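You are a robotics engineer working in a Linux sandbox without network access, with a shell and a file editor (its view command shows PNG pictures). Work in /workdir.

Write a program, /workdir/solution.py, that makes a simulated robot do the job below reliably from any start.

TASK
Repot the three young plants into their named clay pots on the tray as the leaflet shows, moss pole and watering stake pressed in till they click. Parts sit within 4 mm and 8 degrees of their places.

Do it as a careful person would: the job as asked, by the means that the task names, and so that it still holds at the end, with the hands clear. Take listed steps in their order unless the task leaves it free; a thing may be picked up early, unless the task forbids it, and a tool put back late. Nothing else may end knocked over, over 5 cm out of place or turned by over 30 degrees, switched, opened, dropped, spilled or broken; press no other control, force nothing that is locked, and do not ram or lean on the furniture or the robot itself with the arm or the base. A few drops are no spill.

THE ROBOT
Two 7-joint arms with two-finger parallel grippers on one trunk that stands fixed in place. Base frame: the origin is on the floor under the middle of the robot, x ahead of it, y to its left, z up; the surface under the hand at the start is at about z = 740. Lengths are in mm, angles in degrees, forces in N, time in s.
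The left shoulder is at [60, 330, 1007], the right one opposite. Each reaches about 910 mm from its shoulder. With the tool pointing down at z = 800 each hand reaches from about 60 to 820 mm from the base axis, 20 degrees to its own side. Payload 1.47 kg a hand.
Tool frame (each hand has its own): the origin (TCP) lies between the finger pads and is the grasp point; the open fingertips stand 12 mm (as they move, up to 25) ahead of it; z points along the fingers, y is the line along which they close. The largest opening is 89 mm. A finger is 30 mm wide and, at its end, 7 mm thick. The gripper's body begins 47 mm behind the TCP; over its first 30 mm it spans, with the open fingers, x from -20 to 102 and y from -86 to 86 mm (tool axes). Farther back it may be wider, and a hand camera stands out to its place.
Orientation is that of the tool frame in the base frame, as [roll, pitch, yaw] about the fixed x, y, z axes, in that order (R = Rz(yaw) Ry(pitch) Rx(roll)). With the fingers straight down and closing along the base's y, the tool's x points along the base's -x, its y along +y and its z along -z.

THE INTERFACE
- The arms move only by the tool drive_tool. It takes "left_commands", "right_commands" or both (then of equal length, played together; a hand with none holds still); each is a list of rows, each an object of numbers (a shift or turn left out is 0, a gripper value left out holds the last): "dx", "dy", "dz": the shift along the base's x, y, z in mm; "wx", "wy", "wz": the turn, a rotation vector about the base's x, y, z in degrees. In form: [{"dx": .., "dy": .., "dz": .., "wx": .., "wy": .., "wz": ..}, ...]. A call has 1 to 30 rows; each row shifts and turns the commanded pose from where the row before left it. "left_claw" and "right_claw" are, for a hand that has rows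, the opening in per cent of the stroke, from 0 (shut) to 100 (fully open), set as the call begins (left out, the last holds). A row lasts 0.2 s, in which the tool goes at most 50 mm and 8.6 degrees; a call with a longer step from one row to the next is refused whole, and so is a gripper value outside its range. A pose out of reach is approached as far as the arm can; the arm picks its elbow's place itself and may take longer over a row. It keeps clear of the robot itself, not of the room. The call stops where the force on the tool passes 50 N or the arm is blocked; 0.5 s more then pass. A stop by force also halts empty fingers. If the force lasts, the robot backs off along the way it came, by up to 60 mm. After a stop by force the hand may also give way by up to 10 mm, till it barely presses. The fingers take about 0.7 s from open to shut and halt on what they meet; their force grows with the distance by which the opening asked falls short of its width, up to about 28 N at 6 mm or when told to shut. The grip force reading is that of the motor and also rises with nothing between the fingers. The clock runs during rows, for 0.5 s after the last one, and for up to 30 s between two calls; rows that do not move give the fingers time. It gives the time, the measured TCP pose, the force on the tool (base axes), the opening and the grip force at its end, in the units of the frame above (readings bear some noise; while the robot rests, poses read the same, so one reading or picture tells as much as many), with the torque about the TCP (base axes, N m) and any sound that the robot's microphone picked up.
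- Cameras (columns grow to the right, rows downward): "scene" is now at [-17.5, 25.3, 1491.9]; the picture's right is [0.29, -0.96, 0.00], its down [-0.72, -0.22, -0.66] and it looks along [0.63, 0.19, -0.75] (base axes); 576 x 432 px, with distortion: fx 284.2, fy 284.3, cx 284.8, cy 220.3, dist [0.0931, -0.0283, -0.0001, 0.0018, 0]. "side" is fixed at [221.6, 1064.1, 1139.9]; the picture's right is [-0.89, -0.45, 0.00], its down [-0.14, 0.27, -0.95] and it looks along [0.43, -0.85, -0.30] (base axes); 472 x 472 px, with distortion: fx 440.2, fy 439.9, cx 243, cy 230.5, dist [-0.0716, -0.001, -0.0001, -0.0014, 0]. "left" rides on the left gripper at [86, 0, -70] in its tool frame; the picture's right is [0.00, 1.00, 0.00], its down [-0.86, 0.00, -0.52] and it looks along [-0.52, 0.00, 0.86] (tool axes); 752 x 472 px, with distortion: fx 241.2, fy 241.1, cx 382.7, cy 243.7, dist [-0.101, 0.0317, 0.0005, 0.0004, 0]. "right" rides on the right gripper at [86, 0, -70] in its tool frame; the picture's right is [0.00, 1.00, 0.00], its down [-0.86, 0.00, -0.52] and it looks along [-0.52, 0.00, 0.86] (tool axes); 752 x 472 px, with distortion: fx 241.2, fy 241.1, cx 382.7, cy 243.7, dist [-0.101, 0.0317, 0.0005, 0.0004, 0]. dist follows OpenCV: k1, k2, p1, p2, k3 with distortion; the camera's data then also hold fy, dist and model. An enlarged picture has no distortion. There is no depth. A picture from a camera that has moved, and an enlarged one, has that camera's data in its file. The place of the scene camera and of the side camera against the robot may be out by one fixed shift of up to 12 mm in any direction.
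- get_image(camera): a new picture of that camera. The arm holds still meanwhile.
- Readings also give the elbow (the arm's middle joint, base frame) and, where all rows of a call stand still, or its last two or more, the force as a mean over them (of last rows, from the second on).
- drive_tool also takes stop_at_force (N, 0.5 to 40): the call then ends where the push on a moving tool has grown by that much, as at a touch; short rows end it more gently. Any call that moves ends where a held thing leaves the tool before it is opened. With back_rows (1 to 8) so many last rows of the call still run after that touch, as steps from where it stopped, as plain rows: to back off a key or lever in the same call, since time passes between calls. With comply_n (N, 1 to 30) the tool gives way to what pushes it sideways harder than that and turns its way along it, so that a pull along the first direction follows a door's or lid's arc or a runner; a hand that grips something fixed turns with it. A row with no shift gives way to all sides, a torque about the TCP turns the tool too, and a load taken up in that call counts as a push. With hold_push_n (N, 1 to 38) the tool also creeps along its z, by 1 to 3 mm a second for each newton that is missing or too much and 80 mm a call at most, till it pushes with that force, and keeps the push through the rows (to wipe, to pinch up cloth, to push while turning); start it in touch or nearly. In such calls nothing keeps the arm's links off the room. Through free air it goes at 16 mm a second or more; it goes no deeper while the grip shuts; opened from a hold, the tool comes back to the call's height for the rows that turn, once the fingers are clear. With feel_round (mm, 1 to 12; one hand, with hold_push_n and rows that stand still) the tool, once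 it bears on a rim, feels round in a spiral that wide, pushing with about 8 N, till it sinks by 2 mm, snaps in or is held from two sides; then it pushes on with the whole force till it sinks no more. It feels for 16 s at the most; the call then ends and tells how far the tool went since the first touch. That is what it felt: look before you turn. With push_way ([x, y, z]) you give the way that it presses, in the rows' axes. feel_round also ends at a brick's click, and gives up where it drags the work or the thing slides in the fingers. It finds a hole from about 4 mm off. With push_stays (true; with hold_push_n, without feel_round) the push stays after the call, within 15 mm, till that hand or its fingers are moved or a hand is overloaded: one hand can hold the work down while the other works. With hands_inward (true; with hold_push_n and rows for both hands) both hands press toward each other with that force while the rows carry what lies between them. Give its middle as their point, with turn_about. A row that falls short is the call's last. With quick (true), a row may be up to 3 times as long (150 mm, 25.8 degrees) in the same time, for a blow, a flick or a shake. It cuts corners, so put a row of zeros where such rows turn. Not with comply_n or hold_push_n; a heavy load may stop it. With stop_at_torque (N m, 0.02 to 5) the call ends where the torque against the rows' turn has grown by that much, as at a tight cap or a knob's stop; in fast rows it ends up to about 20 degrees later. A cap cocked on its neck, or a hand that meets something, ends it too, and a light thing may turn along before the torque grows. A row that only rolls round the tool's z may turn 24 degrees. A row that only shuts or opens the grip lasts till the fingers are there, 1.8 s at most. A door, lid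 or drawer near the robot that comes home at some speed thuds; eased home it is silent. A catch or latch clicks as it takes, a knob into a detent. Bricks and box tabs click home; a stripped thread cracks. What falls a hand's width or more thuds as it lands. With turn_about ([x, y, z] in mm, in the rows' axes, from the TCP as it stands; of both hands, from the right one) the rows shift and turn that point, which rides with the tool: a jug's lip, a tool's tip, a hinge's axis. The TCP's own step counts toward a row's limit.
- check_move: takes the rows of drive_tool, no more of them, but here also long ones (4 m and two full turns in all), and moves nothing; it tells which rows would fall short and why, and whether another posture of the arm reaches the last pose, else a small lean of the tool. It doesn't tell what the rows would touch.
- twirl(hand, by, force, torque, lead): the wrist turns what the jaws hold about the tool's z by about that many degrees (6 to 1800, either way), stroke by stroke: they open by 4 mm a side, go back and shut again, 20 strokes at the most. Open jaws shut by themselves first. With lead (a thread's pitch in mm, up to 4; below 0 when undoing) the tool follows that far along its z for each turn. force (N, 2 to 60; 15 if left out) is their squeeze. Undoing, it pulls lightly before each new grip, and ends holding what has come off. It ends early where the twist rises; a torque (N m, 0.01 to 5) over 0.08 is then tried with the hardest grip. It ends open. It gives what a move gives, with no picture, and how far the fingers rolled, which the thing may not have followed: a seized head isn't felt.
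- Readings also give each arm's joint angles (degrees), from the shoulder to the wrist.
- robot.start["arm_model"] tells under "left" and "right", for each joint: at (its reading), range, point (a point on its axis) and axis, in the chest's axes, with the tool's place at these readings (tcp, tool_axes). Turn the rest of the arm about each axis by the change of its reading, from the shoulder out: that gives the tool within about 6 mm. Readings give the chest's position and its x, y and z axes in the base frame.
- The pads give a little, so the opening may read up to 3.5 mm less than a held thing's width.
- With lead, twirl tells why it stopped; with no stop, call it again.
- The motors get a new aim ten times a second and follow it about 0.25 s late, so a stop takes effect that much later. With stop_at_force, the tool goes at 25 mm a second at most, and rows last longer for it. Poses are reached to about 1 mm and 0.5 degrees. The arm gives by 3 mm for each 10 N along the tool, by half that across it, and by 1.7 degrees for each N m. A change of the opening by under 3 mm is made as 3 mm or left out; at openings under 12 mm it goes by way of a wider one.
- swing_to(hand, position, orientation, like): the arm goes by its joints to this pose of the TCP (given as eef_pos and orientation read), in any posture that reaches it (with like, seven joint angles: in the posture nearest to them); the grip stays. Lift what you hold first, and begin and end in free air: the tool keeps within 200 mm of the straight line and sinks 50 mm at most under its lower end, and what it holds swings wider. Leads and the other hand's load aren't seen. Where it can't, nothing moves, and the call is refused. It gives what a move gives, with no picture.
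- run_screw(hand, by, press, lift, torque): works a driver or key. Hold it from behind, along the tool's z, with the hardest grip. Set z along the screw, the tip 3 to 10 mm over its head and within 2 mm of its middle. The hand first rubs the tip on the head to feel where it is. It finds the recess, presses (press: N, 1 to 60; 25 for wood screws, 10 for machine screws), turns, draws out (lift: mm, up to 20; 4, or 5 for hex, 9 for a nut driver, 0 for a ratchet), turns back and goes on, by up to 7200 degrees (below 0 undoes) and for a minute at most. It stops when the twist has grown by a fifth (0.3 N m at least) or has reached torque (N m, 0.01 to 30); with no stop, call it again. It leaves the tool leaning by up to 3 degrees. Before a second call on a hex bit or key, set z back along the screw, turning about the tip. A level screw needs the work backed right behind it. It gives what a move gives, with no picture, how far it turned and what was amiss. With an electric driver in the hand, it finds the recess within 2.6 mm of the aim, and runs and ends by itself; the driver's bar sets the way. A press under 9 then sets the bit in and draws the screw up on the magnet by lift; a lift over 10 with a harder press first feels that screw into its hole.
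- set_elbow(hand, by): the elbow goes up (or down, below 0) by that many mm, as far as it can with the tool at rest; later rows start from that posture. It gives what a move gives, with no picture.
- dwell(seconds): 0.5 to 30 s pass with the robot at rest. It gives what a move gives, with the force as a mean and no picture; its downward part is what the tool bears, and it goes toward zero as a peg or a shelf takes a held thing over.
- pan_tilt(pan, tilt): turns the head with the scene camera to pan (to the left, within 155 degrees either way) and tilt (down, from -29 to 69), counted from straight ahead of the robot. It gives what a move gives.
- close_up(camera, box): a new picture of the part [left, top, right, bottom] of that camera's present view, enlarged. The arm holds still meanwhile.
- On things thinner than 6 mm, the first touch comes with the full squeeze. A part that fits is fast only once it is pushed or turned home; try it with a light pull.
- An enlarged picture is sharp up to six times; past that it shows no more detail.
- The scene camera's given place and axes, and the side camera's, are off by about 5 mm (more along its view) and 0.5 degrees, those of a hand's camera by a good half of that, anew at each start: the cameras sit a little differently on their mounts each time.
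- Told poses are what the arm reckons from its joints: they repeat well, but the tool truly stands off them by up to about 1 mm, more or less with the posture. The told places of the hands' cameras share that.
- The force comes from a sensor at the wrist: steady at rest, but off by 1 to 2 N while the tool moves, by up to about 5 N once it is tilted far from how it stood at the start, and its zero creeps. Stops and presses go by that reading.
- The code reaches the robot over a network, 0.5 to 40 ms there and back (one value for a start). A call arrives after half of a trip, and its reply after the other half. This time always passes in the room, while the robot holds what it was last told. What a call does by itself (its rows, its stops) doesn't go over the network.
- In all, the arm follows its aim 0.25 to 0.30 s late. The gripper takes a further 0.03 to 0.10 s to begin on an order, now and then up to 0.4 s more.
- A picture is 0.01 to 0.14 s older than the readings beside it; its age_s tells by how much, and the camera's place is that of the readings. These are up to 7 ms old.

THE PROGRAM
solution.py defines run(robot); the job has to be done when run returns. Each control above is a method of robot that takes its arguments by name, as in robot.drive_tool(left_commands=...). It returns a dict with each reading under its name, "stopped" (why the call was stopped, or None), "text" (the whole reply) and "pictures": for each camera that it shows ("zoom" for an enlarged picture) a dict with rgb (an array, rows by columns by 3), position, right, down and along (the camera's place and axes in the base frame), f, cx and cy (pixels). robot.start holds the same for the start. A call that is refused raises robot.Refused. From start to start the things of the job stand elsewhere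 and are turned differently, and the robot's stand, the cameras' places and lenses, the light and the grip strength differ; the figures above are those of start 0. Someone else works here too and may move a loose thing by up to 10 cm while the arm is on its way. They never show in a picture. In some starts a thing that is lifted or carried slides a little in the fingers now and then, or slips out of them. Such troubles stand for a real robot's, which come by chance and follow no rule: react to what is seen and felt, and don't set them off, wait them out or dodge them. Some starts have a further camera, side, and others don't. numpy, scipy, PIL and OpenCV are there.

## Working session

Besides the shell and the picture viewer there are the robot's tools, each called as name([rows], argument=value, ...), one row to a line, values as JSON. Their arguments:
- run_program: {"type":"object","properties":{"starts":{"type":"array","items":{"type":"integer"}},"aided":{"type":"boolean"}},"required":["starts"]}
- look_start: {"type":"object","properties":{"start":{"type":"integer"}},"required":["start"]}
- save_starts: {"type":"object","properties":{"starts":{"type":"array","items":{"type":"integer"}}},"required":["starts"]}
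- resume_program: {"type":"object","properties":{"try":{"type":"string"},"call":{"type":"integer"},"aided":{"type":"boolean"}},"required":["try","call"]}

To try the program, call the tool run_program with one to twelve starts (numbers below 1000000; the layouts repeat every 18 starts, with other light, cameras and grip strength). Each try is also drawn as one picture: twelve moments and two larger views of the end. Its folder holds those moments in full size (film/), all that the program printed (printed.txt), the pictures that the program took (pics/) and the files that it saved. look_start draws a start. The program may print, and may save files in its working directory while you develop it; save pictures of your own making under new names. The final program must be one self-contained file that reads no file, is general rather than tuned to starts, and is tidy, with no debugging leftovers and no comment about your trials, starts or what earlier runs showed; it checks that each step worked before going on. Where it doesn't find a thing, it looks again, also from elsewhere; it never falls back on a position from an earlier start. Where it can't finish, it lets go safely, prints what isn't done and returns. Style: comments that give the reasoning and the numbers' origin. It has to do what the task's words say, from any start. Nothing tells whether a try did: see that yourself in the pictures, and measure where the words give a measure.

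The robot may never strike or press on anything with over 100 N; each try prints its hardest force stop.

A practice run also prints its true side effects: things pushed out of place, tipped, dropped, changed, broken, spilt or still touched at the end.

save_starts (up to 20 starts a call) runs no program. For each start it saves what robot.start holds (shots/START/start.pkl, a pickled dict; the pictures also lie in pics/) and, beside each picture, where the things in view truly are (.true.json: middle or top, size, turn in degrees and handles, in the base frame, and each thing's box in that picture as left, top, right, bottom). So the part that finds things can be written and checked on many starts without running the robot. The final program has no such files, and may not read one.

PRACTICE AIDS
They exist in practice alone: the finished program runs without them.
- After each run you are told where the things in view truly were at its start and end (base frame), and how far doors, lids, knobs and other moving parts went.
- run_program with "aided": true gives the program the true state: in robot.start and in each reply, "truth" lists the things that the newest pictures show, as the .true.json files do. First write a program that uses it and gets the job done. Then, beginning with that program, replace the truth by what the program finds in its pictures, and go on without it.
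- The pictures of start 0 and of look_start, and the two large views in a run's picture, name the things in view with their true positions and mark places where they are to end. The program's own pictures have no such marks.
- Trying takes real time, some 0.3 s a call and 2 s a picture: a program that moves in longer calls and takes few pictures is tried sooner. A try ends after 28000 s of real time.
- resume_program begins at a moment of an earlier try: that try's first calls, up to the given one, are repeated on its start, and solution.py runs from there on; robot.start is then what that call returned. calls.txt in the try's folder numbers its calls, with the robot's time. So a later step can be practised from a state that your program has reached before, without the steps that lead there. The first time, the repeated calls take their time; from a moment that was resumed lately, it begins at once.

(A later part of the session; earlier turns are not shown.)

```bash
cd /workdir && ls && wc -l src/* && cat build.sh && cat ed.py
```

```text
__pycache__
a.png
a10.png
a11.png
a9.png
b.png
ba.py
build.sh
c.png
cal.pkl
calfit.py
carve.py
carved.pkl
collect_tail.py
d.png
data.py
dev.py
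dist.py
e1.py
e2.py
ed.py
exp_tail.py
fake.py
grip.py
kin0.py
lay.py
lib0.py
log_tail.py
m0.png
m1.png
m2.png
mont.py
moves.py
o1
o10.txt
o11.txt
o2
o9.txt
old_routes.py
pics
prof.py
rect.py
rectv.py
runs
sh.py
shots
showc.py
solution.py
src
src_old1
src_old2
src_old3
start0
summ.py
survey_tail.py
t1.py
t10.py
t11.py
t12.py
t13.py
t14.py
t15.py
t16.py
t17.py
t18.py
t19.py
t2.py
t20.py
t21.py
t22.py
t23.py
t24.py
t25.py
t26.py
t27.py
t28.py
t29.py
t3.py
t30.py
t31.py
t32.py
t33.py
t34.py
t35.py
t36.py
t37.py
t38.py
t39.py
t4.py
t40.py
t41.py
t42.py
t5.py
t6.py
t7.py
t8.py
t9.py
t_kin.py
tile.py
tri.py
tri2.py
truth_tail.py
    91 src/10_geometry.py
   185 src/20_arm.py
    39 src/30_motion0.py
    62 src/40_camera.py
   144 src/45_fit.py
   322 src/50_things.py
   186 src/60_routes.py
   101 src/65_hands.py
   249 src/70_plans.py
    26 src/72_mount.py
   116 src/74_finding.py
   103 src/76_survey.py
    97 src/78_eyes.py
   320 src/80_job.py
  2041 total
#!/bin/bash
cd /workdir; cat $(ls src/[0-9]*.py | grep -v '0\.py$') "$@" > solution.py; python3 -m py_compile solution.py; wc -l solution.py
def sub(f,a,b):
    import glob
    f=glob.glob(f'/workdir/src/{f}*.py')[0] if f.isdigit() else f
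    s=open(f).read(); assert a in s,(f,a); open(f,'w').write(s.replace(a,b,1))
def between(f,a,b,new):
    import glob
    f=glob.glob(f'/workdir/src/{f}*.py')[0] if f.isdigit() else f
    s=open(f).read(); i=s.index(a); j=s.index(b,i) if b else len(s); open(f,'w').write(s[:i]+new+s[j:])
```

```bash
cd /workdir && cat src/70_plans.py
```

```text
# ---------------------------------------------------------------- choosing a grip

class Bench:
    """The parts as last seen, and the fixed things round them."""

    def __init__(self):
        self.tray, self.pack, self.block, self.leaflet = Tray(), Pack(), Block(), Leaflet()
        self.pots = [Pot("terracotta pot", 25), Pot("cream pot", 29), Pot("slate pot", 33)]
        self.discs = [Disc(f"drain disc for the {pot.name}") for pot in self.pots]
        self.plants = make_plants()
        self.canes = [Cane("moss pole", [(12.3, 32), (12.3, 222)], 205.0),
                      Cane("watering stake", [(8, 32), (8, 76), (14, 94), (14, 124)], 70.0)]
        self.things = [self.tray, self.pack, self.block, *self.pots, *self.discs, *self.plants, *self.canes, self.leaflet]
        # The robot's columns and mast with the margin that it keeps, the fence, and the neighbours' kits.
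        self.fixed = [lathe([(90, 740), (90, 1090), (0, 1090)], (60, y), 14) for y in (330, -330)] + [
            lathe([(70, 740), (70, 1550)], (-60, 0), 14), sheet((945, -900, BENCH), (0, 1800, 0), (0, 0, 700), 15),
            sheet((835, -370, BENCH), (0, -400, 0), (110, 0, 270), 12), slab((665, -425), 330, 230, 25),
            slab((665, -690), 330, 300, 150), slab((620, 940), 440, 300, 150)]

    def space(self, without=(), extra=()):
        parts = [thing.points() for thing in self.things if thing.T is not None and thing not in without]
        return Space(self.fixed + parts + list(extra), BENCH)

    def home(self, thing):
        """The part that takes the thing, and the thing's pose in it, as the leaflet shows."""
        if thing in self.pots:
            return self.tray, self.tray.ring(self.pots.index(thing) - 1)
        if thing in self.canes:
            plant = self.plants[2 * self.canes.index(thing)]
            return plant, plant.T @ pose((*Plant.SOCKET, Plant.SEAT))
        pot = self.pots[(self.discs + self.plants).index(thing) % 3]
        height = Pot.FLOOR + Disc.THICK * (thing in self.plants)
        return pot, upright(*pot.at + height * UP, yaw_of(self.tray.T) + 110 * (thing is self.plants[2]))

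    def is_home(self, thing, distance=8.0, angle=12.0):
        """A disc's or cane's yaw is set as it is put in, and not judged afterward."""
        if any(part.T is None for part in (thing, self.tray, *self.pots)) or thing in self.canes and any(p.T is None for p in self.plants):
            return False
        place = self.home(thing)[1]
        turn = wrap(yaw_of(thing.T) - yaw_of(place), 360 / len(thing.turns))
        return norm(thing.at - place[:3, 3]) < distance and (len(thing.turns) > 2 or abs(turn) < angle)


class Move:
    """One part carried by one hand: the tool's pose in the part's frame, where the part is taken and set down,
    and the ways (in the tool's frame) by which the open hand comes and leaves. A final move takes it home."""

    def __init__(self, hand, thing, k, source, target, way_in, way_out):
        self.hand, self.thing, self.k, self.source, self.target = hand, thing, k, source, target
        self.grip, self.width, _ = (column[k] for column in thing.grip_table())
        self.gape, self.release = self.width + np.array(thing.slack)
        self.way_in, self.way_out, self.descent, self.final = way_in, way_out, None, True

    def pick_poses(self):
        grasp = self.source @ self.grip
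        return [grasp @ pose(self.way_in), grasp, shifted(grasp, self.thing.lift_at(self.source) * UP)]

    def put_poses(self):
        seat = self.target @ self.grip
        return [shifted(seat, self.thing.lift_at(self.target) * UP), seat, seat @ pose(self.way_out)]


class Planner:
    WAY, LEAST_GAP, FAIR = 70.0, 2.0, 14.0

    def __init__(self, bench, thing):
        self.bench, self.thing = bench, thing
        self.grips, self.widths, self.dislike = thing.grip_table()
        self.others, self.own = bench.space(without=[thing]), Space([thing.cloud], -1000)
        self.known = {}
        grid = np.array([(x, y, BENCH) for x in (420, 490, 560, 630, 700) for y in range(-250, 620, 70)])
        columns = np.array([[(x, y, BENCH + z, 60) for z in (30, 130, 230)] for x, y, _ in grid])
        self.spots = [upright(*spot, yaw) for spot in grid[self.others.gaps(columns, floor=False) > 20]
                      for yaw in (range(0, 360, 20) if len(thing.turns) < 3 else [0])]

    def access(self, k, T, leaving):
        """With the part at T: the least gap round the hand at grip k, on its best way to it, and that way."""
        grip, gape = self.grips[k], self.widths[k] + self.thing.slack[leaving]
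        key = (np.round(T @ grip, 2) + 0.0).tobytes(), gape
            opened, shut = hand_balls(gape), hand_balls(self.widths[k])
            gap, best = self.others.gaps(placed(T @ grip, opened))[0], (-1.0, None)
            if gap >= self.LEAST_GAP:
                rising = [shifted(T @ grip, z * UP) for z in np.linspace(0, self.thing.lift_at(T), 4)]
                gap = min(gap, self.others.gaps(placed(rising, shut)).min())
                for way in (-grip[:3, 2], unit(UP - grip[:3, 2]), unit(-grip[:3, 2] * (1, 1, 0.01)), UP):
                    path = np.array([shifted(grip, share * self.WAY * way) for share in (0, 0.1, 0.2, 0.35, 0.5, 0.75, 1)])
                    least = min(gap, self.own.gaps(placed(path, opened)).min(), self.others.gaps(placed(T @ path, opened)).min())
                    if least > best[0] + 1.0:
                        best = (least, self.WAY * way @ grip[:3, :3])
                    if least > min(gap - 1, 7):
                        break
            self.known[key] = best

    def comfort(self, hand, places, which):
        """For [place, grip of which, bend of the wrist]: the arm's cost there or lifted off it, and joints 5 and 7."""
        low, high = np.split(self.postures(hand, [*places, *(shifted(T, self.thing.lift_at(T) * UP) for T in places)], which), 2)
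        low[..., 0] = np.maximum(low[..., 0], high[..., 0])
        return low

    def postures(self, hand, places, which):
        """The cost is inf where the arm can't reach or its links would touch something."""
        tools = (np.array(places)[:, None] @ self.grips[which][None]).reshape(-1, 4, 4)
        # On a round part many pairs of place and grip come to the same pose of the tool.
        _, first, same = np.unique(np.round(tools, 2).reshape(-1, 16) + 0.0, axis=0, return_index=True, return_inverse=True)
        tools = tools[first]
        table = np.tile([np.inf, 0, 0], (len(tools), 2, 1))
        flange = tools[:, :3, 3] - norm(hand.kinematics.hand) * tools[:, :3, 2]
        near = np.flatnonzero(np.linalg.norm(flange - hand.kinematics.shoulder, axis=1) < hand.kinematics.stretch + 80)
        for part in np.array_split(near, len(near) // 500 + 1) if len(near) else ():
            q, elbows, wrists, forearms, cost = hand.kinematics.best(tools[part], 12.0)
            fine = np.nonzero(np.isfinite(cost))
            if len(fine[0]):
                links = arm_balls(tools[part[fine[0]]], elbows[fine], wrists[fine], forearms[fine])
                cost[fine] = np.where(self.others.gaps(links) > 8, cost[fine], np.inf)
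            table[part] = np.stack([cost, q[..., 4], q[..., 6]], -1)
        return table[same.ravel()].reshape(len(places), -1, 2, 3)

    @staticmethod
    def effort(a, b):
        """The cost of going between two entries of comfort. A wrist that has to turn far runs into its stops."""
        return (a[..., 0] + b[..., 0] + np.sum(((a[..., 1:] - b[..., 1:]) / 130) ** 4, -1)).min(-1)

    @staticmethod
    def tightness(gap):
        return (max(10.0 - gap, 0.0) / 3.5) ** 2

    def moves(self, hands, source, targets, enough=25):
        """The best moves from source to any of the targets, as (cost, move)."""
        candidates, everything = [], np.arange(len(self.grips))
        for hand, extra in hands:
            first = self.comfort(hand, [source], everything)[0]
            which = np.flatnonzero(np.isfinite(first[..., 0]).any(1))
            if len(which):
                turn = np.array([wrap(yaw_of(target) - yaw_of(source)) / 150 for target in targets]) ** 2
                cost = self.effort(first[which], self.comfort(hand, targets, which)) + self.dislike[which] + extra + turn[:, None]
                candidates += [(cost[j, i], hand, which[i], j) for j, i in zip(*np.nonzero(np.isfinite(cost)))]
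        found = []
        for cost, hand, k, j in sorted(candidates, key=lambda entry: entry[0]):
            if len(found) >= enough and (cost > found[0][0] or len(found) >= 6 * enough):
                break
            gap_in, way_in = self.access(k, source, False)
            if gap_in >= self.LEAST_GAP:
                gap_out, way_out = self.access(k, targets[j], True)
                if gap_out >= self.LEAST_GAP:
                    move = Move(hand, self.thing, k, source, targets[j], way_in, way_out)
                    found.append((cost + self.tightness(gap_in) + self.tightness(gap_out), move))
                    found.sort(key=lambda entry: entry[0])
        return found

    def usable(self, hands, places, leaving, count):
        """The count best grips at any of the places, as (cost of the grip, hand, k, its entry of comfort)."""
        candidates, found = [], []
        for hand, extra in hands:
            table = self.comfort(hand, places, np.arange(len(self.grips)))
            cost = table[..., 0].min(-1) + self.dislike + extra
            candidates += [(cost[j, k], hand, k, j, table[j, k]) for j, k in zip(*np.nonzero(np.isfinite(cost)))]
        for cost, hand, k, j, entry in sorted(candidates, key=lambda entry: entry[0]):
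            gap, _ = self.access(k, places[j], leaving)
            if gap >= self.LEAST_GAP and not any(other[1:3] == (hand, k) for other in found):
                found.append((cost - entry[:, 0].min() + self.tightness(gap), hand, k, entry))
            if len(found) == count:
                break
        return found

    def on_spots(self, hand, k):
        """The entries of comfort for grip k at every free spot."""
        if (hand, k) not in self.known:
            self.known[hand, k] = self.comfort(hand, self.spots, [k])[:, 0]
        return self.known[hand, k]

    def stopovers(self, hands, source, targets, stops):
        """Moves to a free spot from which the part should reach a target with stops - 1 further stopovers,
        as (cost of the whole chain, move), the cheapest first."""
        starts, ends = self.usable(hands, [source], False, 14), self.usable(hands, targets, True, 14)
        if not (self.spots and starts and ends):
            return
        first, last = (np.array([cost + self.effort(entry, self.on_spots(hand, k)) for cost, hand, k, entry in grips])
                       for grips in (starts, ends))
        rest = last.min(0)
        if stops > 1:
            tables = [self.on_spots(hand, k) for hand, _ in hands for k in range(0, len(self.grips), len(self.grips) // 8 + 1)]
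            near = np.argsort(rest)[:60]
            rest = np.min([(self.effort(table[:, None], table[None, near]) + rest[near]).min(1) for table in tables], 0)
        way = sum(np.array([norm(spot[:3, 3] - T[:3, 3]) for spot in self.spots]) for T in (source, targets[0]))
        total = first.min(0) + rest + way / 400
        for j in np.argsort(total)[:80]:
            for i in np.argsort(first[:, j])[:3]:
                _, hand, k, _ = starts[i]
                gap, way_out = self.access(k, self.spots[j], True)
                if np.isfinite(first[i, j] + rest[j]) and gap >= self.LEAST_GAP:
                    yield total[j], Move(hand, self.thing, k, source, self.spots[j], self.access(k, source, False)[1], way_out)
                    break

    def turnable(self, move):
        """A quick test of the joints alone, before the costly one."""
        kinematics, (_, grasp, lifted), (above, seat, _) = move.hand.kinematics, move.pick_poses(), move.put_poses()
        for posture in kinematics.postures(grasp):
            for whole in level_legs(lifted, above):
                middle = whole.at([0.5])[0]
                for bow, rise in ((70, 50), (-30, 140)):
                    top = shifted(middle, bow * unit((kinematics.shoulder - middle[:3, 3]) * (1, 1, 0)) + rise * UP)
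                    legs = chain_of([grasp, lifted, top, above, seat], True)
                    if kinematics.follow(posture, np.concatenate([leg.steps(35, 8) for leg in legs])) is not None:
                        return True
        return False

    def rehearsed(self, move, ease=0.0):
        """True if the arm can be led through the whole move, from free air back to free air."""
        if not (ease or self.turnable(move)):
            return False
        kinematics, pick, put = move.hand.kinematics, move.pick_poses(), move.put_poses()
        before, after = (Router(kinematics, self.bench.space([self.thing], [apply(T, self.thing.cloud)]), hand_balls(gape), ease)
                         for T, gape in ((move.source, move.gape), (move.target, move.release)))
        load = placed(inverse(move.grip), self.thing.balls)[0]
        loaded = Router(kinematics, self.others, np.vstack([hand_balls(move.width), load]), ease)
        for move.descent in before.descents(pick):
            _, angles = loaded.carry(move.descent[2], pick[2], put[0], put[1:])
            if angles is not None and any(True for _ in after.climbs(angles, put[2])):
                return True
        return False

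    def renewed(self, move):
        """True if a move planned earlier still works, now that the part stands where it does."""
        move.source = self.thing.T
        gap, move.way_in = self.access(move.k, move.source, False)
        return gap >= self.LEAST_GAP and any(self.rehearsed(move, ease) for ease in (0.0, 0.5))

    def chain(self, hands, source, targets, stops, limit, tries):
        """A rehearsed list of moves with that many stopovers and a cost under limit, or an empty one."""
        moves = self.stopovers(hands, source, targets, stops) if stops else self.moves(hands, source, targets, tries)
        for cost, move in islice(moves, tries):
            if cost < limit and self.rehearsed(move):
                move.final = not stops
                rest = self.chain(hands, move.target, targets, stops - 1, limit, 4) if stops else []
                if rest or not stops:
                    return [move] + rest
        return []

    def choose(self, hands, targets):
        """The moves that take the part to one of the targets. A stopover is better than a cramped grip."""
        for stops, limit in ((0, self.FAIR), (1, 2 * self.FAIR), (0, np.inf), (2, np.inf), (1, np.inf)):
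            moves = self.chain(hands, self.thing.T, targets, stops, limit, 20)
            if moves:
                return moves
        return []
```

```bash
cd /workdir && cat src/80_job.py
```

```text
# ---------------------------------------------------------------- the job

class Job:
    ROUNDS = 14

    def __init__(self, robot):
        self.robot, self.state = robot, robot.start
        self.hands = [Hand(self, "left", 1), Hand(self, "right", -1)]
        self.bench = Bench()
        # The move under way, and the canes that were heard to click.
        self.move, self.fast = None, set()

    # ------------------------------------------------------------ the arms in free air

    def routers(self, hand):
        space = self.bench.space(without=[hand.load])
        return [Router(hand.kinematics, space, hand.balls(), ease) for ease in (0.0, 0.4, 1.0)]

    def rise(self, hand):
        legs = next((legs for router in self.routers(hand) for legs, _ in router.climbs(hand.angles, hand.tool)), None)
        if legs is None:
            # Even the slimmest margins leave no way, so it is felt for: back along the fingers, then up.
            hand.feel(hand.tool @ pose((0, 0, -30)), 8.0)
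            if hand.feel(shifted(hand.tool, (Router.HIGH - hand.tool[2, 3]) * UP), 8.0) or hand.tool[2, 3] < Router.HIGH - 60:
                raise Trouble(f"no free way up for the {hand.name} hand")
        elif legs:
            hand.follow(legs)

    def swing(self, hand, angles):
        self.rise(hand)
        for goals in ([angles], [hand.kinematics.postures(hand.rest)[0], angles]):
            if all(self.try_swings(hand, goal) for goal in goals):
                return
        raise Trouble(f"no free way to swing the {hand.name} arm")

    def try_swings(self, hand, goal):
        start = hand.angles
        if np.abs(start - goal).max() < 1:
            return True
        for stops in self.routers(hand)[0].swings(start, goal):
            try:
                for angles in stops:
                    hand.swing(angles)
                return True
            except self.robot.Refused:
                if np.abs(start - hand.angles).max() > 1:
                    break
        return False

    def park(self, hand):
        if not hand.at_rest:
            self.swing(hand, hand.kinematics.postures(hand.rest)[0])

    def park_both(self):
        for hand in self.hands:
            self.park(hand)

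    def lead(self, hand, angles):
        """Swings an arm to a posture over the bench, with the other out of its way."""
        self.park(self.hands[hand is self.hands[0]])
        self.swing(hand, angles)

    # ------------------------------------------------------------ one move

    def pick(self, move):
        hand, thing, self.move = move.hand, move.thing, move
        top, legs, _ = move.descent
        self.lead(hand, top)
        hand.gape = move.gape
        hand.follow(legs, **hand.claw(move.gape))
        self.eyes.find(hand, thing, 15)
        move.source = thing.T
        hand.exit, grasp, _ = move.pick_poses()
        hand.settle(hand.exit, 2.0)
        if hand.feel(grasp, 5.0):
            raise Trouble(f"the fingers met something on their way to the {thing.name}")
        # Someone may have moved it while the hand came in.
        self.eyes.find(hand, thing, 6)
        move.source = thing.T
        _, grasp, lifted = move.pick_poses()
        hand.settle(grasp, 1.0)
        hand.set_claw(0)
        if not move.width - 4.5 < hand.opening < move.width + 14:
            raise Trouble(f"the fingers did not close on the {thing.name}")
        # The jaws have pushed it to their middle.
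        hand.load, hand.hold = thing, shifted(inverse(hand.tool) @ thing.T, (0, -(inverse(hand.tool) @ grasp)[1, 3], 0))
        way_back, hand.exit = hand.exit, None
        if hand.feel(shifted(hand.tool, 20 * UP), 14.0):
            hand.load, hand.exit, thing.T = None, way_back, move.source
            raise Trouble(f"the {thing.name} sticks")
        if isinstance(thing, Pot):
            self.eyes.unread.add(thing)
        hand.glide(lifted)

    def carry(self, move):
        hand, (above, seat, _) = move.hand, move.put_poses()
        ways = (router.carry(hand.angles, hand.tool, above, [seat])[0] for router in self.routers(hand))
        legs = next((legs for legs in ways if legs is not None), None)
        if legs is None:
            raise Trouble(f"no free way to carry the {move.thing.name}")
        if legs:
            hand.follow(legs, (32.0, 7.0))

    def aim(self, move):
        """Takes a look, and gives the tool's pose that puts the load on its target. A lean that the load has taken in
        the fingers is made up for as far as there is room for the hand; the pot's cone rights the rest."""
        hand, thing = move.hand, move.thing
        holder, place = self.bench.home(thing) if move.final else (None, None)
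        self.eyes.watch(hand, holder)
        if move.final:
            move.target = self.bench.home(thing)[1] @ inverse(place) @ move.target
        plain = move.target @ move.grip
        plain = shifted(plain, (move.target - plain @ hand.hold)[:3, 3])
        seats = Leg(move.target @ inverse(hand.hold), plain).at([0, 0.5, 1])
        gaps = self.bench.space([thing]).gaps(placed(seats, hand_balls(move.width)))
        return seats[np.argmax(gaps >= min(gaps[-1] - 1, 1))]

    def lower(self, move):
        """Feels the load down into its place. Where it lands on an edge, it is looked at again and tried a little aside."""
        hand, thing = move.hand, move.thing
        above, lift = hand.tool, thing.lift_at(move.target)
        blocked = False
        if lift > thing.guarded + 25:
            seat = self.aim(move)
            hand.settle(shifted(seat, lift * UP), 3.0)
            blocked = hand.feel(shifted(seat, thing.guarded * UP), 6.0)
        for aside in () if blocked else (*np.zeros((2, 3)), *ring(4.0, 0, 6), *ring(7.5, 0, 10)):
            seat = shifted(self.aim(move), aside)
            hand.settle(shifted(seat, thing.guarded * UP), 0.7)
            falls = move.final and thing.drop
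            if not hand.feel(shifted(seat, (0 if falls else -9) * UP), 4.0, 3.0) and not falls:
                break
            if hand.tool[2, 3] < seat[2, 3] + thing.entry:
                return
            hand.glide(shifted(seat, thing.guarded * UP))
        hand.feel(above, 10.0)
        raise Trouble(f"the {thing.name} does not go into its place")

    @staticmethod
    def press(hand):
        """A cane clicks at about 15 N. Where the hand goes down and the force doesn't come, the cane slides in the fingers."""
        for force in (17.0, 21.0, 26.0):
            if hand.clicked or not hand.feel(shifted(hand.tool, -14 * UP), force, 1.5):
                break

    def thumb(self, hand, cane):
        """Pushes on the cane's top with the lower edge of the shut fingertips, which needs no friction."""
        axes, start = hand.tool[:3, :3], hand.tool
        edge = axes @ (13 * np.clip(-4 * axes[2, 0], -1, 1), 0, tip_reach(0))
        over = pose(cane.at + (cane.length + 12) * UP - edge, axes)
        beside = shifted(start, max(over[2, 3] - start[2, 3], 0) * UP)
        hand.set_claw(0)
        if not (hand.feel(beside, 6.0) or hand.feel(over, 6.0)) and hand.feel(shifted(over, -20 * UP), 4.0, 3.0):
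            self.press(hand)
            hand.glide(over)
        hand.feel(beside, 6.0)

    def let_go(self, move):
        """The way out is planned from the grip as it was taken, so a hand that has slid goes back there, barely open."""
        hand, thing = move.hand, move.thing
        stand = upright(*thing.at[:2], move.target[2, 3], yaw_of(thing.T))
        hand.load, thing.T, planned = None, shifted(stand, -thing.drop * move.final * UP), stand @ move.grip
        if norm((planned - hand.tool)[:3, 3]) > 3.5 or norm(turn_between(planned, hand.tool)) > 2:
            hand.set_claw(min(hand.opening + 10, move.release))
            hand.feel(planned, 4.0)
        hand.exit = hand.tool @ pose(move.way_out)
        self.back_out(hand, move.release)

    @staticmethod
    def back_out(hand, gape):
        goal, hand.exit = hand.exit, None
        hand.set_claw(gape)
        if hand.feel(goal, 8.0):
            raise Trouble(f"the {hand.name} hand met something on its way out")

    def put(self, move):
        hand, thing = move.hand, move.thing
        self.carry(move)
        hand.clicked, clicks = False, move.final and isinstance(thing, Cane)
        self.lower(move)
        if clicks:
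            self.press(hand)
            if hand.clicked:
                self.fast.add(thing)
        self.let_go(move)
        self.eyes.find(hand, thing, 10)
        if clicks and not hand.clicked:
            self.thumb(hand, thing)
            if not hand.clicked:
                raise Trouble(f"the {thing.name} did not click")
            self.fast.add(thing)

    # ------------------------------------------------------------ after trouble

    def put_back(self, move):
        """Where it came from, else on a free spot nearby; failing that, it is lowered gently where it is."""
        hand, thing, planner = move.hand, move.thing, Planner(self.bench, move.thing)
        spots = [upright(*T[:3, 3], yaw_of(thing.T)) for T in planner.spots if yaw_of(T) == 0 and not isinstance(thing, Cane)]
        move.final = False
        for target in [move.source, *sorted(spots, key=lambda T: norm(T[:3, 3] - thing.at))[:5]]:
            way_out = planner.access(move.k, target, True)[1]
            if way_out is not None:
                move.target, move.way_out = target, way_out
                try:
                    return self.put(move)
                except Trouble:
                    if hand.load is None:
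                        raise
        hand.feel(shifted(hand.tool, (BENCH - 5 - thing.at[2]) * UP), 4.0)
        move.target = thing.T
        return self.let_go(move)

    def free_hands(self):
        for hand in self.hands:
            if hand.load is not None:
                self.put_back(self.move)
            elif hand.exit is not None:
                self.back_out(hand, self.move.gape)

    # ------------------------------------------------------------ the steps

    def plan(self, thing):
        hands, place = [(hand, 0.5 * hand.at_rest) for hand in self.hands], self.bench.home(thing)[1]
        moves = Planner(self.bench, thing).choose(hands, [place @ upright(0, 0, thing.drop, turn) for turn in thing.turns])
        if not moves:
            raise Trouble(f"no grip found for the {thing.name}")
        return moves

    def bring(self, thing):
        """Takes a part home, if need be by way of stopovers on the bench where the grip is changed."""
        moves = []
        for _ in range(5):
            if not (moves and Planner(self.bench, thing).renewed(moves[0])):
                moves = self.plan(thing)
            move = moves.pop(0)
            self.pick(move)
            self.put(move)
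            if move.final:
                break
        if not self.bench.is_home(thing):
            raise Trouble(f"the {thing.name} does not sit in its place")

    def set_aside(self):
        """A disc that lies so close to the tray that the pots would leave no room for the hand is moved away first."""
        bench, hands = self.bench, [(hand, 0) for hand in self.hands]
        for disc in filter(self.is_open, bench.discs):
            now = [pot.T for pot in bench.pots]
            for pot in bench.pots:
                pot.T = bench.home(pot)[1]
            hemmed_in = not Planner(bench, disc).usable(hands, [disc.T], False, 1)
            for pot, T in zip(bench.pots, now):
                pot.T = T
            if hemmed_in:
                planner = Planner(bench, disc)
                for move in planner.chain(hands, disc.T, [T for T in planner.spots if T[0, 3] < 600], 0, np.inf, 20):
                    move.final = False
                    self.pick(move)
                    self.put(move)

    def is_open(self, thing):
        return not self.bench.is_home(thing) or isinstance(thing, Cane) and thing not in self.fast

    def open_parts(self):
        """What is still to do, in the leaflet's order. The plants go in from the right, which leaves the hands most room."""
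        bench = self.bench
        return [thing for thing in (*bench.pots, *bench.discs, *bench.plants[::-1], *bench.canes) if self.is_open(thing)]

    def place_pots(self):
        """Their labels are read before, and again in the rings, where a pot that has turned in the fingers is set right."""
        bench = self.bench
        self.eyes.read_labels()
        if any(map(self.is_open, bench.pots)):
            self.set_aside()
        for angle in (6.0, 5.0, 6.0):
            for pot, plant in zip(bench.pots, bench.plants):
                if not bench.is_home(pot, angle=angle) and (self.is_open(pot) or self.is_open(plant)):
                    self.bring(pot)
            self.eyes.read_labels()

    def do_steps(self):
        self.place_pots()
        for thing in self.open_parts():
            self.bring(thing)
            # The task allows 4 mm and 8 degrees, of which the measuring takes some.
            if isinstance(thing, Plant) and not self.bench.is_home(thing, 3.5, 5.0):
                self.bring(thing)

    def work(self):
        """Round by round: look at all, then do what is open. Trouble ends a round; the same one thrice ends the work."""
        troubles = []
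        for _ in range(self.ROUNDS):
            try:
                self.free_hands()
                self.eyes.survey()
                if not self.open_parts():
                    return
                self.do_steps()
            except (Trouble, self.robot.Refused) as trouble:
                print(f"Looking again, as {trouble}.")
                troubles.append(str(trouble))
                if troubles.count(str(trouble)) == 3:
                    return

    def withdraw(self):
        for step in (self.free_hands, *(partial(self.park, hand) for hand in self.hands)):
            try:
                step()
            except (Trouble, self.robot.Refused) as trouble:
                print(f"While withdrawing: {trouble}.")


def run(robot):
    job = Job(robot)
    job.work()
    job.withdraw()
    left = job.open_parts()
    print("Not in place: " + ", ".join(thing.name for thing in left) + "." if left else "All three plants are repotted.")
```

```bash
cd /workdir && cat src/78_eyes.py src/65_hands.py src/76_survey.py
```

```text
class Eyes:
    """Takes the pictures, and keeps the model of the bench true to them."""

    # Where the hands look down from, as (hand, x, y); the second round only where something is missing.
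    POSTS = (((0, 500, 450), (0, 500, 130), (1, 540, -150)), ((0, 450, 620), (0, 640, 290), (1, 640, 20), (1, 480, -330)))

    def __init__(self, job):
        self.job, self.robot, self.bench = job, job.robot, job.bench
        self.mounts = {hand: true_mount(job.state["pictures"][hand.name]) for hand in job.hands}
        self.faint, self.unread = set(), set()

    @staticmethod
    def picture(reply):
        return next(iter(reply["pictures"].values()))

    def look(self, hand):
        """A new picture, with its camera placed in the base frame and in the tool's."""
        picture = self.picture(self.robot.get_image(camera=hand.name))
        mount, balls = self.mounts[hand], hand_balls(round(hand.opening))
        return View(picture, hand.tool @ mount, placed(hand.tool, balls)[0]), View(picture, mount, balls)

    def survey(self):
        survey = Survey(self.bench, [])
        for posts in self.POSTS:
            for k, x, y in posts:
                hand = self.job.hands[k]
                # Leaning by 24 degrees, the hand has its camera look nearly straight down.
                self.job.lead(hand, hand.kinematics.postures(pose((x, y, 1150), tool_axes(0, 24, 180)))[0])
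                hand.set_claw(Hand.STROKE)
                survey.views.append(self.look(hand)[0])
            missing = survey.missing()
            if not missing:
                break
        moved = {thing for thing in self.bench.things if thing.T is not survey.old[thing]}
        self.faint -= moved
        self.unread |= moved & set(self.bench.pots)
        if missing:
            raise Trouble("not to be found: " + ", ".join(thing.name for thing in missing))

    def read_labels(self):
        """The head sees the collars from the side. Its place is known less well, so each pot is sought anew in its picture."""
        pots = [pot for pot in self.bench.pots if pot in self.unread]
        if not pots:
            return
        self.job.park_both()
        self.job.state = self.robot.pan_tilt(pan=12, tilt=48)
        whole = View(self.picture(self.robot.get_image(camera="scene")))
        size = np.array(whole.tone.shape[1::-1])
        for pot in pots:
            middle = pot.at + Pot.HEIGHT / 2 * UP
            half = size * max(75 / whole.scale(middle) / size[1], 1 / 12)
            centre = np.clip(whole.pixels(middle), half, size - half)
            view = View(self.picture(self.robot.close_up(camera="scene", box=[int(edge) for edge in (*centre - half, *centre + half)])))
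            fix = locate([view], pot, pot.T, self.bench.things, 42)
            if fix.match > 0.4:
                view.place = shifted(view.place, pot.at - fix.T[:3, 3])
                pot.T = upright(*pot.at, label_yaw(view, pot, self.bench.things))
                self.unread.remove(pot)

    def check(self, view, thing, span, enough):
        """Looks for a standing part round its last place, and corrects that: fully where enough edge points are in sight.
        Gives their number if the part is there, minus that if it is gone, and 0 if the picture doesn't tell."""
        fix = locate([view], thing, thing.T, self.bench.things, span, 3 if thing is self.bench.tray else 10)
        if fix.count < 25 or fix.match < thing.sure:
            return -fix.count * (fix.count >= 25 and fix.match < 0.7 * thing.sure)
        yaw, depth = slots([view], fix.T) if isinstance(thing, Disc) else (0, 0)
        seen = upright(*fix.T[:3, 3], yaw if depth > 0.02 else yaw_of(fix.T))
        thing.T = Leg(thing.T, seen, True).at([min((fix.count - 20) / (enough - 20), 1)])[0]
        return fix.count

    def miss(self, thing):
        """The alarm is raised once. If the survey then finds the part where it was, it is merely hard to see from close by."""
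        if thing not in self.faint:
            self.faint.add(thing)
            raise Trouble(f"the {thing.name} is not where it was")

    def find(self, hand, thing, span):
        if self.check(self.look(hand)[0], thing, span, 30) < 0:
            self.miss(thing)

    def watch(self, hand, holder):
        """Looks how the load sits in the fingers, and where its holder is. The load may hide most of that; then the tray
        vouches for it. Changes under 2.5 mm and 1.2 degrees are within the noise of these fits."""
        view, inner = self.look(hand)
        fix = track(inner, hand.load, hand.hold)
        slid = norm((fix.T - hand.hold)[:3, 3]) > 2.5 or norm(turn_between(fix.T, hand.hold)) > 1.2
        if slid and fix.match > hand.load.sure and fix.count >= 25:
            hand.hold, hand.load.T = fix.T, hand.tool @ fix.T
        if holder is not None:
            evidence = self.check(view, holder, 12, 60)
            if -80 < evidence <= 0 and holder is not self.bench.tray:
                support = self.check(view, self.bench.tray, 12, 60)
                evidence = support if support > 0 else evidence + support
            if evidence < -35:
                self.miss(holder)


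# ---------------------------------------------------------------- moving a hand

class Trouble(Exception):
    """A step did not go as it should."""


class Hand:
    STROKE = 88.8

    def __init__(self, rig, name, side):
        self.rig, self.name, self.side = rig, name, side
        self.kinematics = Kinematics(rig.state["arm_model"][name], np.array(rig.state["chest position"]))
        self.gape = self.STROKE
        # The part in the fingers, its pose in the tool's frame, and the pose to back out to from round a part.
        self.load, self.hold, self.exit = None, None, None
        self.clicked = False
        # Beside the bench, where the arm hides nothing from the head and is out of the other's way.
        self.rest = pose((220, 800 * side, 1130), tool_axes(65 * side, 20, 90 * side))

    def reading(self, key):
        return np.array(self.rig.state[f"{self.name}_{key}"], float)

    @property
    def tool(self):
        return pose(self.reading("eef_pos"), Rotation.from_euler("xyz", self.reading("orientation"), degrees=True).as_matrix())

    @property
    def angles(self):
        return self.reading("joint angles")

    @property
    def opening(self):
        return float(self.reading("opening"))

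    @property
    def at_rest(self):
        return norm(self.tool[:3, 3] - self.rest[:3, 3]) < 20

    def balls(self):
        if self.load is None:
            return hand_balls(self.gape)
        return np.vstack([hand_balls(round(self.opening)), placed(self.hold, self.load.balls)[0]])

    def call(self, rows, **options):
        self.rig.state = self.rig.robot.drive_tool(**{self.name + "_commands": rows}, **options)
        self.clicked |= any(line.startswith("heard") and "snap" in line for line in self.rig.state["text"].splitlines())
        if self.load is not None:
            self.load.T = self.tool @ self.hold
            # The thinnest thing that is held, a pot's rim, reads 10.5 mm.
            if self.opening < 6:
                lost, self.load.T, self.load = self.load, None, None
                raise Trouble(f"the {lost.name} slipped out of the fingers")
        return self.rig.state["stopped"]

    def drive(self, tools, **options):
        """Through the poses, one a row, and one row at rest. Gives why it was stopped, or None."""
        tools = [self.tool, *tools]
        rows = [dict(zip(("dx", "dy", "dz", "wx", "wy", "wz"), np.r_[b[:3, 3] - a[:3, 3], turn_between(a, b)].tolist()))
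                for a, b in zip(tools, tools[1:])] + [{}]
        for part in np.array_split(np.array(rows), (len(rows) + 29) // 30):
            stopped = self.call(list(part), **options)
            if stopped:
                return stopped
        return None

    def follow(self, legs, pace=(44.0, 7.8), **options):
        stopped = self.drive([tool for leg in legs for tool in leg.paced(*pace)], **options)
        if stopped:
            raise Trouble(f"the {self.name} arm was stopped: {stopped}")
        if norm(self.tool[:3, 3] - legs[-1].end[:3, 3]) > 8 or norm(turn_between(self.tool, legs[-1].end)) > 4:
            raise Trouble(f"the {self.name} arm fell short")

    def glide(self, goal, pace=(22.0, 5.0), **options):
        self.follow([Leg(self.tool, goal)], pace, **options)

    def settle(self, goal, within=0.5):
        """A move ends up to 1.5 mm off; a second, short one takes that out."""
        for _ in range(2):
            if norm(self.tool[:3, 3] - goal[:3, 3]) > within or norm(turn_between(self.tool, goal)) > within / 2:
                self.glide(goal)

    def feel(self, goal, force, step=5.0):
        """Straight toward goal till the push grows by force. True if something was touched."""
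        return bool(self.drive(Leg(self.tool, goal).steps(step, 2.0), stop_at_force=force))

    def claw(self, gape):
        return {self.name + "_claw": float(np.clip(100 * gape / self.STROKE, 0, 100))}

    def set_claw(self, gape):
        self.gape = gape
        self.call([{}], **self.claw(gape))

    def swing(self, angles):
        goal = self.kinematics.chain(angles)[0]
        orientation = Rotation.from_matrix(goal[:3, :3]).as_euler("xyz", degrees=True)
        self.rig.state = self.rig.robot.swing_to(hand=self.name, position=goal[:3, 3].tolist(),
                                                 orientation=orientation.tolist(), like=np.array(angles).tolist())
        if self.rig.state["stopped"]:
            raise Trouble(f"the {self.name} arm was stopped: {self.rig.state['stopped']}")


class Survey:
    """Finds every part afresh in pictures from overhead. What stands as it did keeps its pose, which was taken from closer."""

    MIDDLE, SPAN = upright(610, 150, BENCH), (310, 570)

    def __init__(self, bench, views):
        self.bench, self.views = bench, views
        self.old = {thing: thing.T for thing in bench.things}
        self.riders = [thing for thing in bench.things if thing.T is not None and bench.tray.T is not None
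                       and thing is not bench.tray and Tray.bears(bench.tray.T, thing.at)]

    def others(self, thing):
        """Parts of the same kind are left out: at their old places they would hide the very thing that is sought."""
        return [other for other in self.bench.things if type(other) is not type(thing)]

    def near(self, thing, T, guess):
        """Within what fits from overhead are off by: 6.5 mm, 10 among the leaves on the tray, and 12 degrees for a plant,
        2 for the long parts."""
        period, angle = (360, 12) if isinstance(thing, Plant) else (180, 180 if thing.round else 2)
        distance = 10 if thing in self.riders else 6.5
        return guess is not None and norm((T - guess)[:3, 3]) < distance and abs(wrap(yaw_of(T) - yaw_of(guess), period)) < angle

    def take(self, thing, T, *guesses):
        thing.T = None if T is None else next((guess for guess in (self.old[thing], *guesses) if self.near(thing, T, guess)), T)

    def find_one(self, thing, around, span, turn, count=3):
        fixes = hunt(self.views, thing, self.others(thing), around, span, turn, count, [self.old[thing]])
        self.take(thing, fixes[0].T if fixes else None)

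    def grounded(self, T):
        return upright(*T[:2, 3], BENCH + Tray.FLOOR * Tray.bears(self.bench.tray.T, T[:3, 3]), yaw_of(T))

    def name_pots(self):
        """A pot that stands where one stood is that one; the rest go by their colours."""
        pots = self.bench.pots
        places = sorted((self.grounded(pot.T) for pot in pots), key=lambda T: -warmth(self.views, T))
        order = max(permutations(places), key=lambda order: sum(self.near(pot, T, self.old[pot]) for pot, T in zip(pots, order)))
        for pot, T in zip(pots, order):
            self.take(pot, T)

    def find_among(self, things, holders):
        """Each thing is tried where it was, at its home and in the holders; the best matches are served first.
        A plant that is in none of these may have been turned there, or stand anywhere on the bench."""
        places = {thing: [T for T in (self.old[thing], self.bench.home(thing)[1], *holders) if T is not None] for thing in things}
        found = {}
        for turn in (12, 180):
            trials = []
            for thing in things:
                if thing not in found:
                    fixes = [locate(self.views, thing, T, self.others(thing), 10, turn) for T in places[thing]]
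                    if turn == 180 and not thing.round:
                        fixes += hunt(self.views, thing, self.others(thing), self.MIDDLE, self.SPAN, turn)
                    trials += [(thing, fix) for fix in fixes if fix.match > thing.sure]
            for thing, fix in sorted(trials, key=lambda trial: -merit(trial[1])):
                if thing not in found and all(norm((fix.T - T)[:2, 3]) > 30 for T in found.values()):
                    found[thing] = fix.T
        for thing in things:
            self.take(thing, found.get(thing), *places[thing])

    def is_disc(self, fix):
        return fix.match > 0.6 and slots(self.views, fix.T)[1] > 0.02

    def find_discs(self):
        """A disc that was put into a pot is taken to be there while the pot's floor is hidden. The others are shared
        out from left to right."""
        discs, loose = self.bench.discs, []
        others = self.others(discs[0])
        for disc in discs:
            fix, old = locate(self.views, disc, self.bench.home(disc)[1], others, 5), self.old[disc]
            if self.is_disc(fix) or fix.count < 60 and old is not None and old[2, 3] > BENCH + 7:
                self.take(disc, self.bench.home(disc)[1])
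            else:
                loose.append(disc)
        fixes = hunt(self.views, discs[0], others, self.MIDDLE, self.SPAN, 0, 6, [disc.T for disc in loose]) if loose else []
        poses = [self.grounded(upright(*fix.T[:3, 3], slots(self.views, fix.T)[0])) for fix in fixes
                 if self.is_disc(fix) and all(norm((fix.T - pot.T)[:2, 3]) > 40 for pot in self.bench.pots)][:len(loose)]
        for disc, T in zip(loose, sorted(poses, key=lambda T: -T[1, 3]) + [None] * 3):
            self.take(disc, T)

    def missing(self):
        """Does the search, and gives the parts that it didn't find. Later stages need the earlier ones."""
        bench, pots = self.bench, self.bench.pots
        fixes = hunt(self.views, pots[0], self.others(pots[0]), self.MIDDLE, self.SPAN, 0, 5, [pot.T for pot in pots])
        for pot, T in zip(pots, [fix.T for fix in fixes] + [None] * 3):
            pot.T = T
        self.find_one(bench.pack, upright(650, -100, BENCH), (250, 330), 90)
        self.find_one(bench.block, self.MIDDLE, self.SPAN, 90, 6)
        self.find_one(bench.tray, upright(700, 150, BENCH, -90), (200, 350), 35)
        self.find_one(bench.leaflet, upright(840, 300, BENCH, -90), (80, 250), 20)
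        missing = [thing for thing in (*pots, bench.pack, bench.block, bench.tray, bench.leaflet) if thing.T is None]
        if missing:
            return missing
        for thing in self.riders:
            self.old[thing] = bench.tray.T @ inverse(self.old[bench.tray]) @ self.old[thing]
        self.old[bench.tray] = bench.tray.T
        self.name_pots()
        self.find_among(bench.plants, [bench.pack.cup(k) @ upright(0, 0, 0, turn) for k in (-1, 0, 1) for turn in (0, 180)])
        if all(plant.T is not None for plant in bench.plants):
            self.find_among(bench.canes, [bench.block.hole(k) for k in (-1, 1)])
        self.find_discs()
        return [thing for thing in bench.things if thing.T is None]
```

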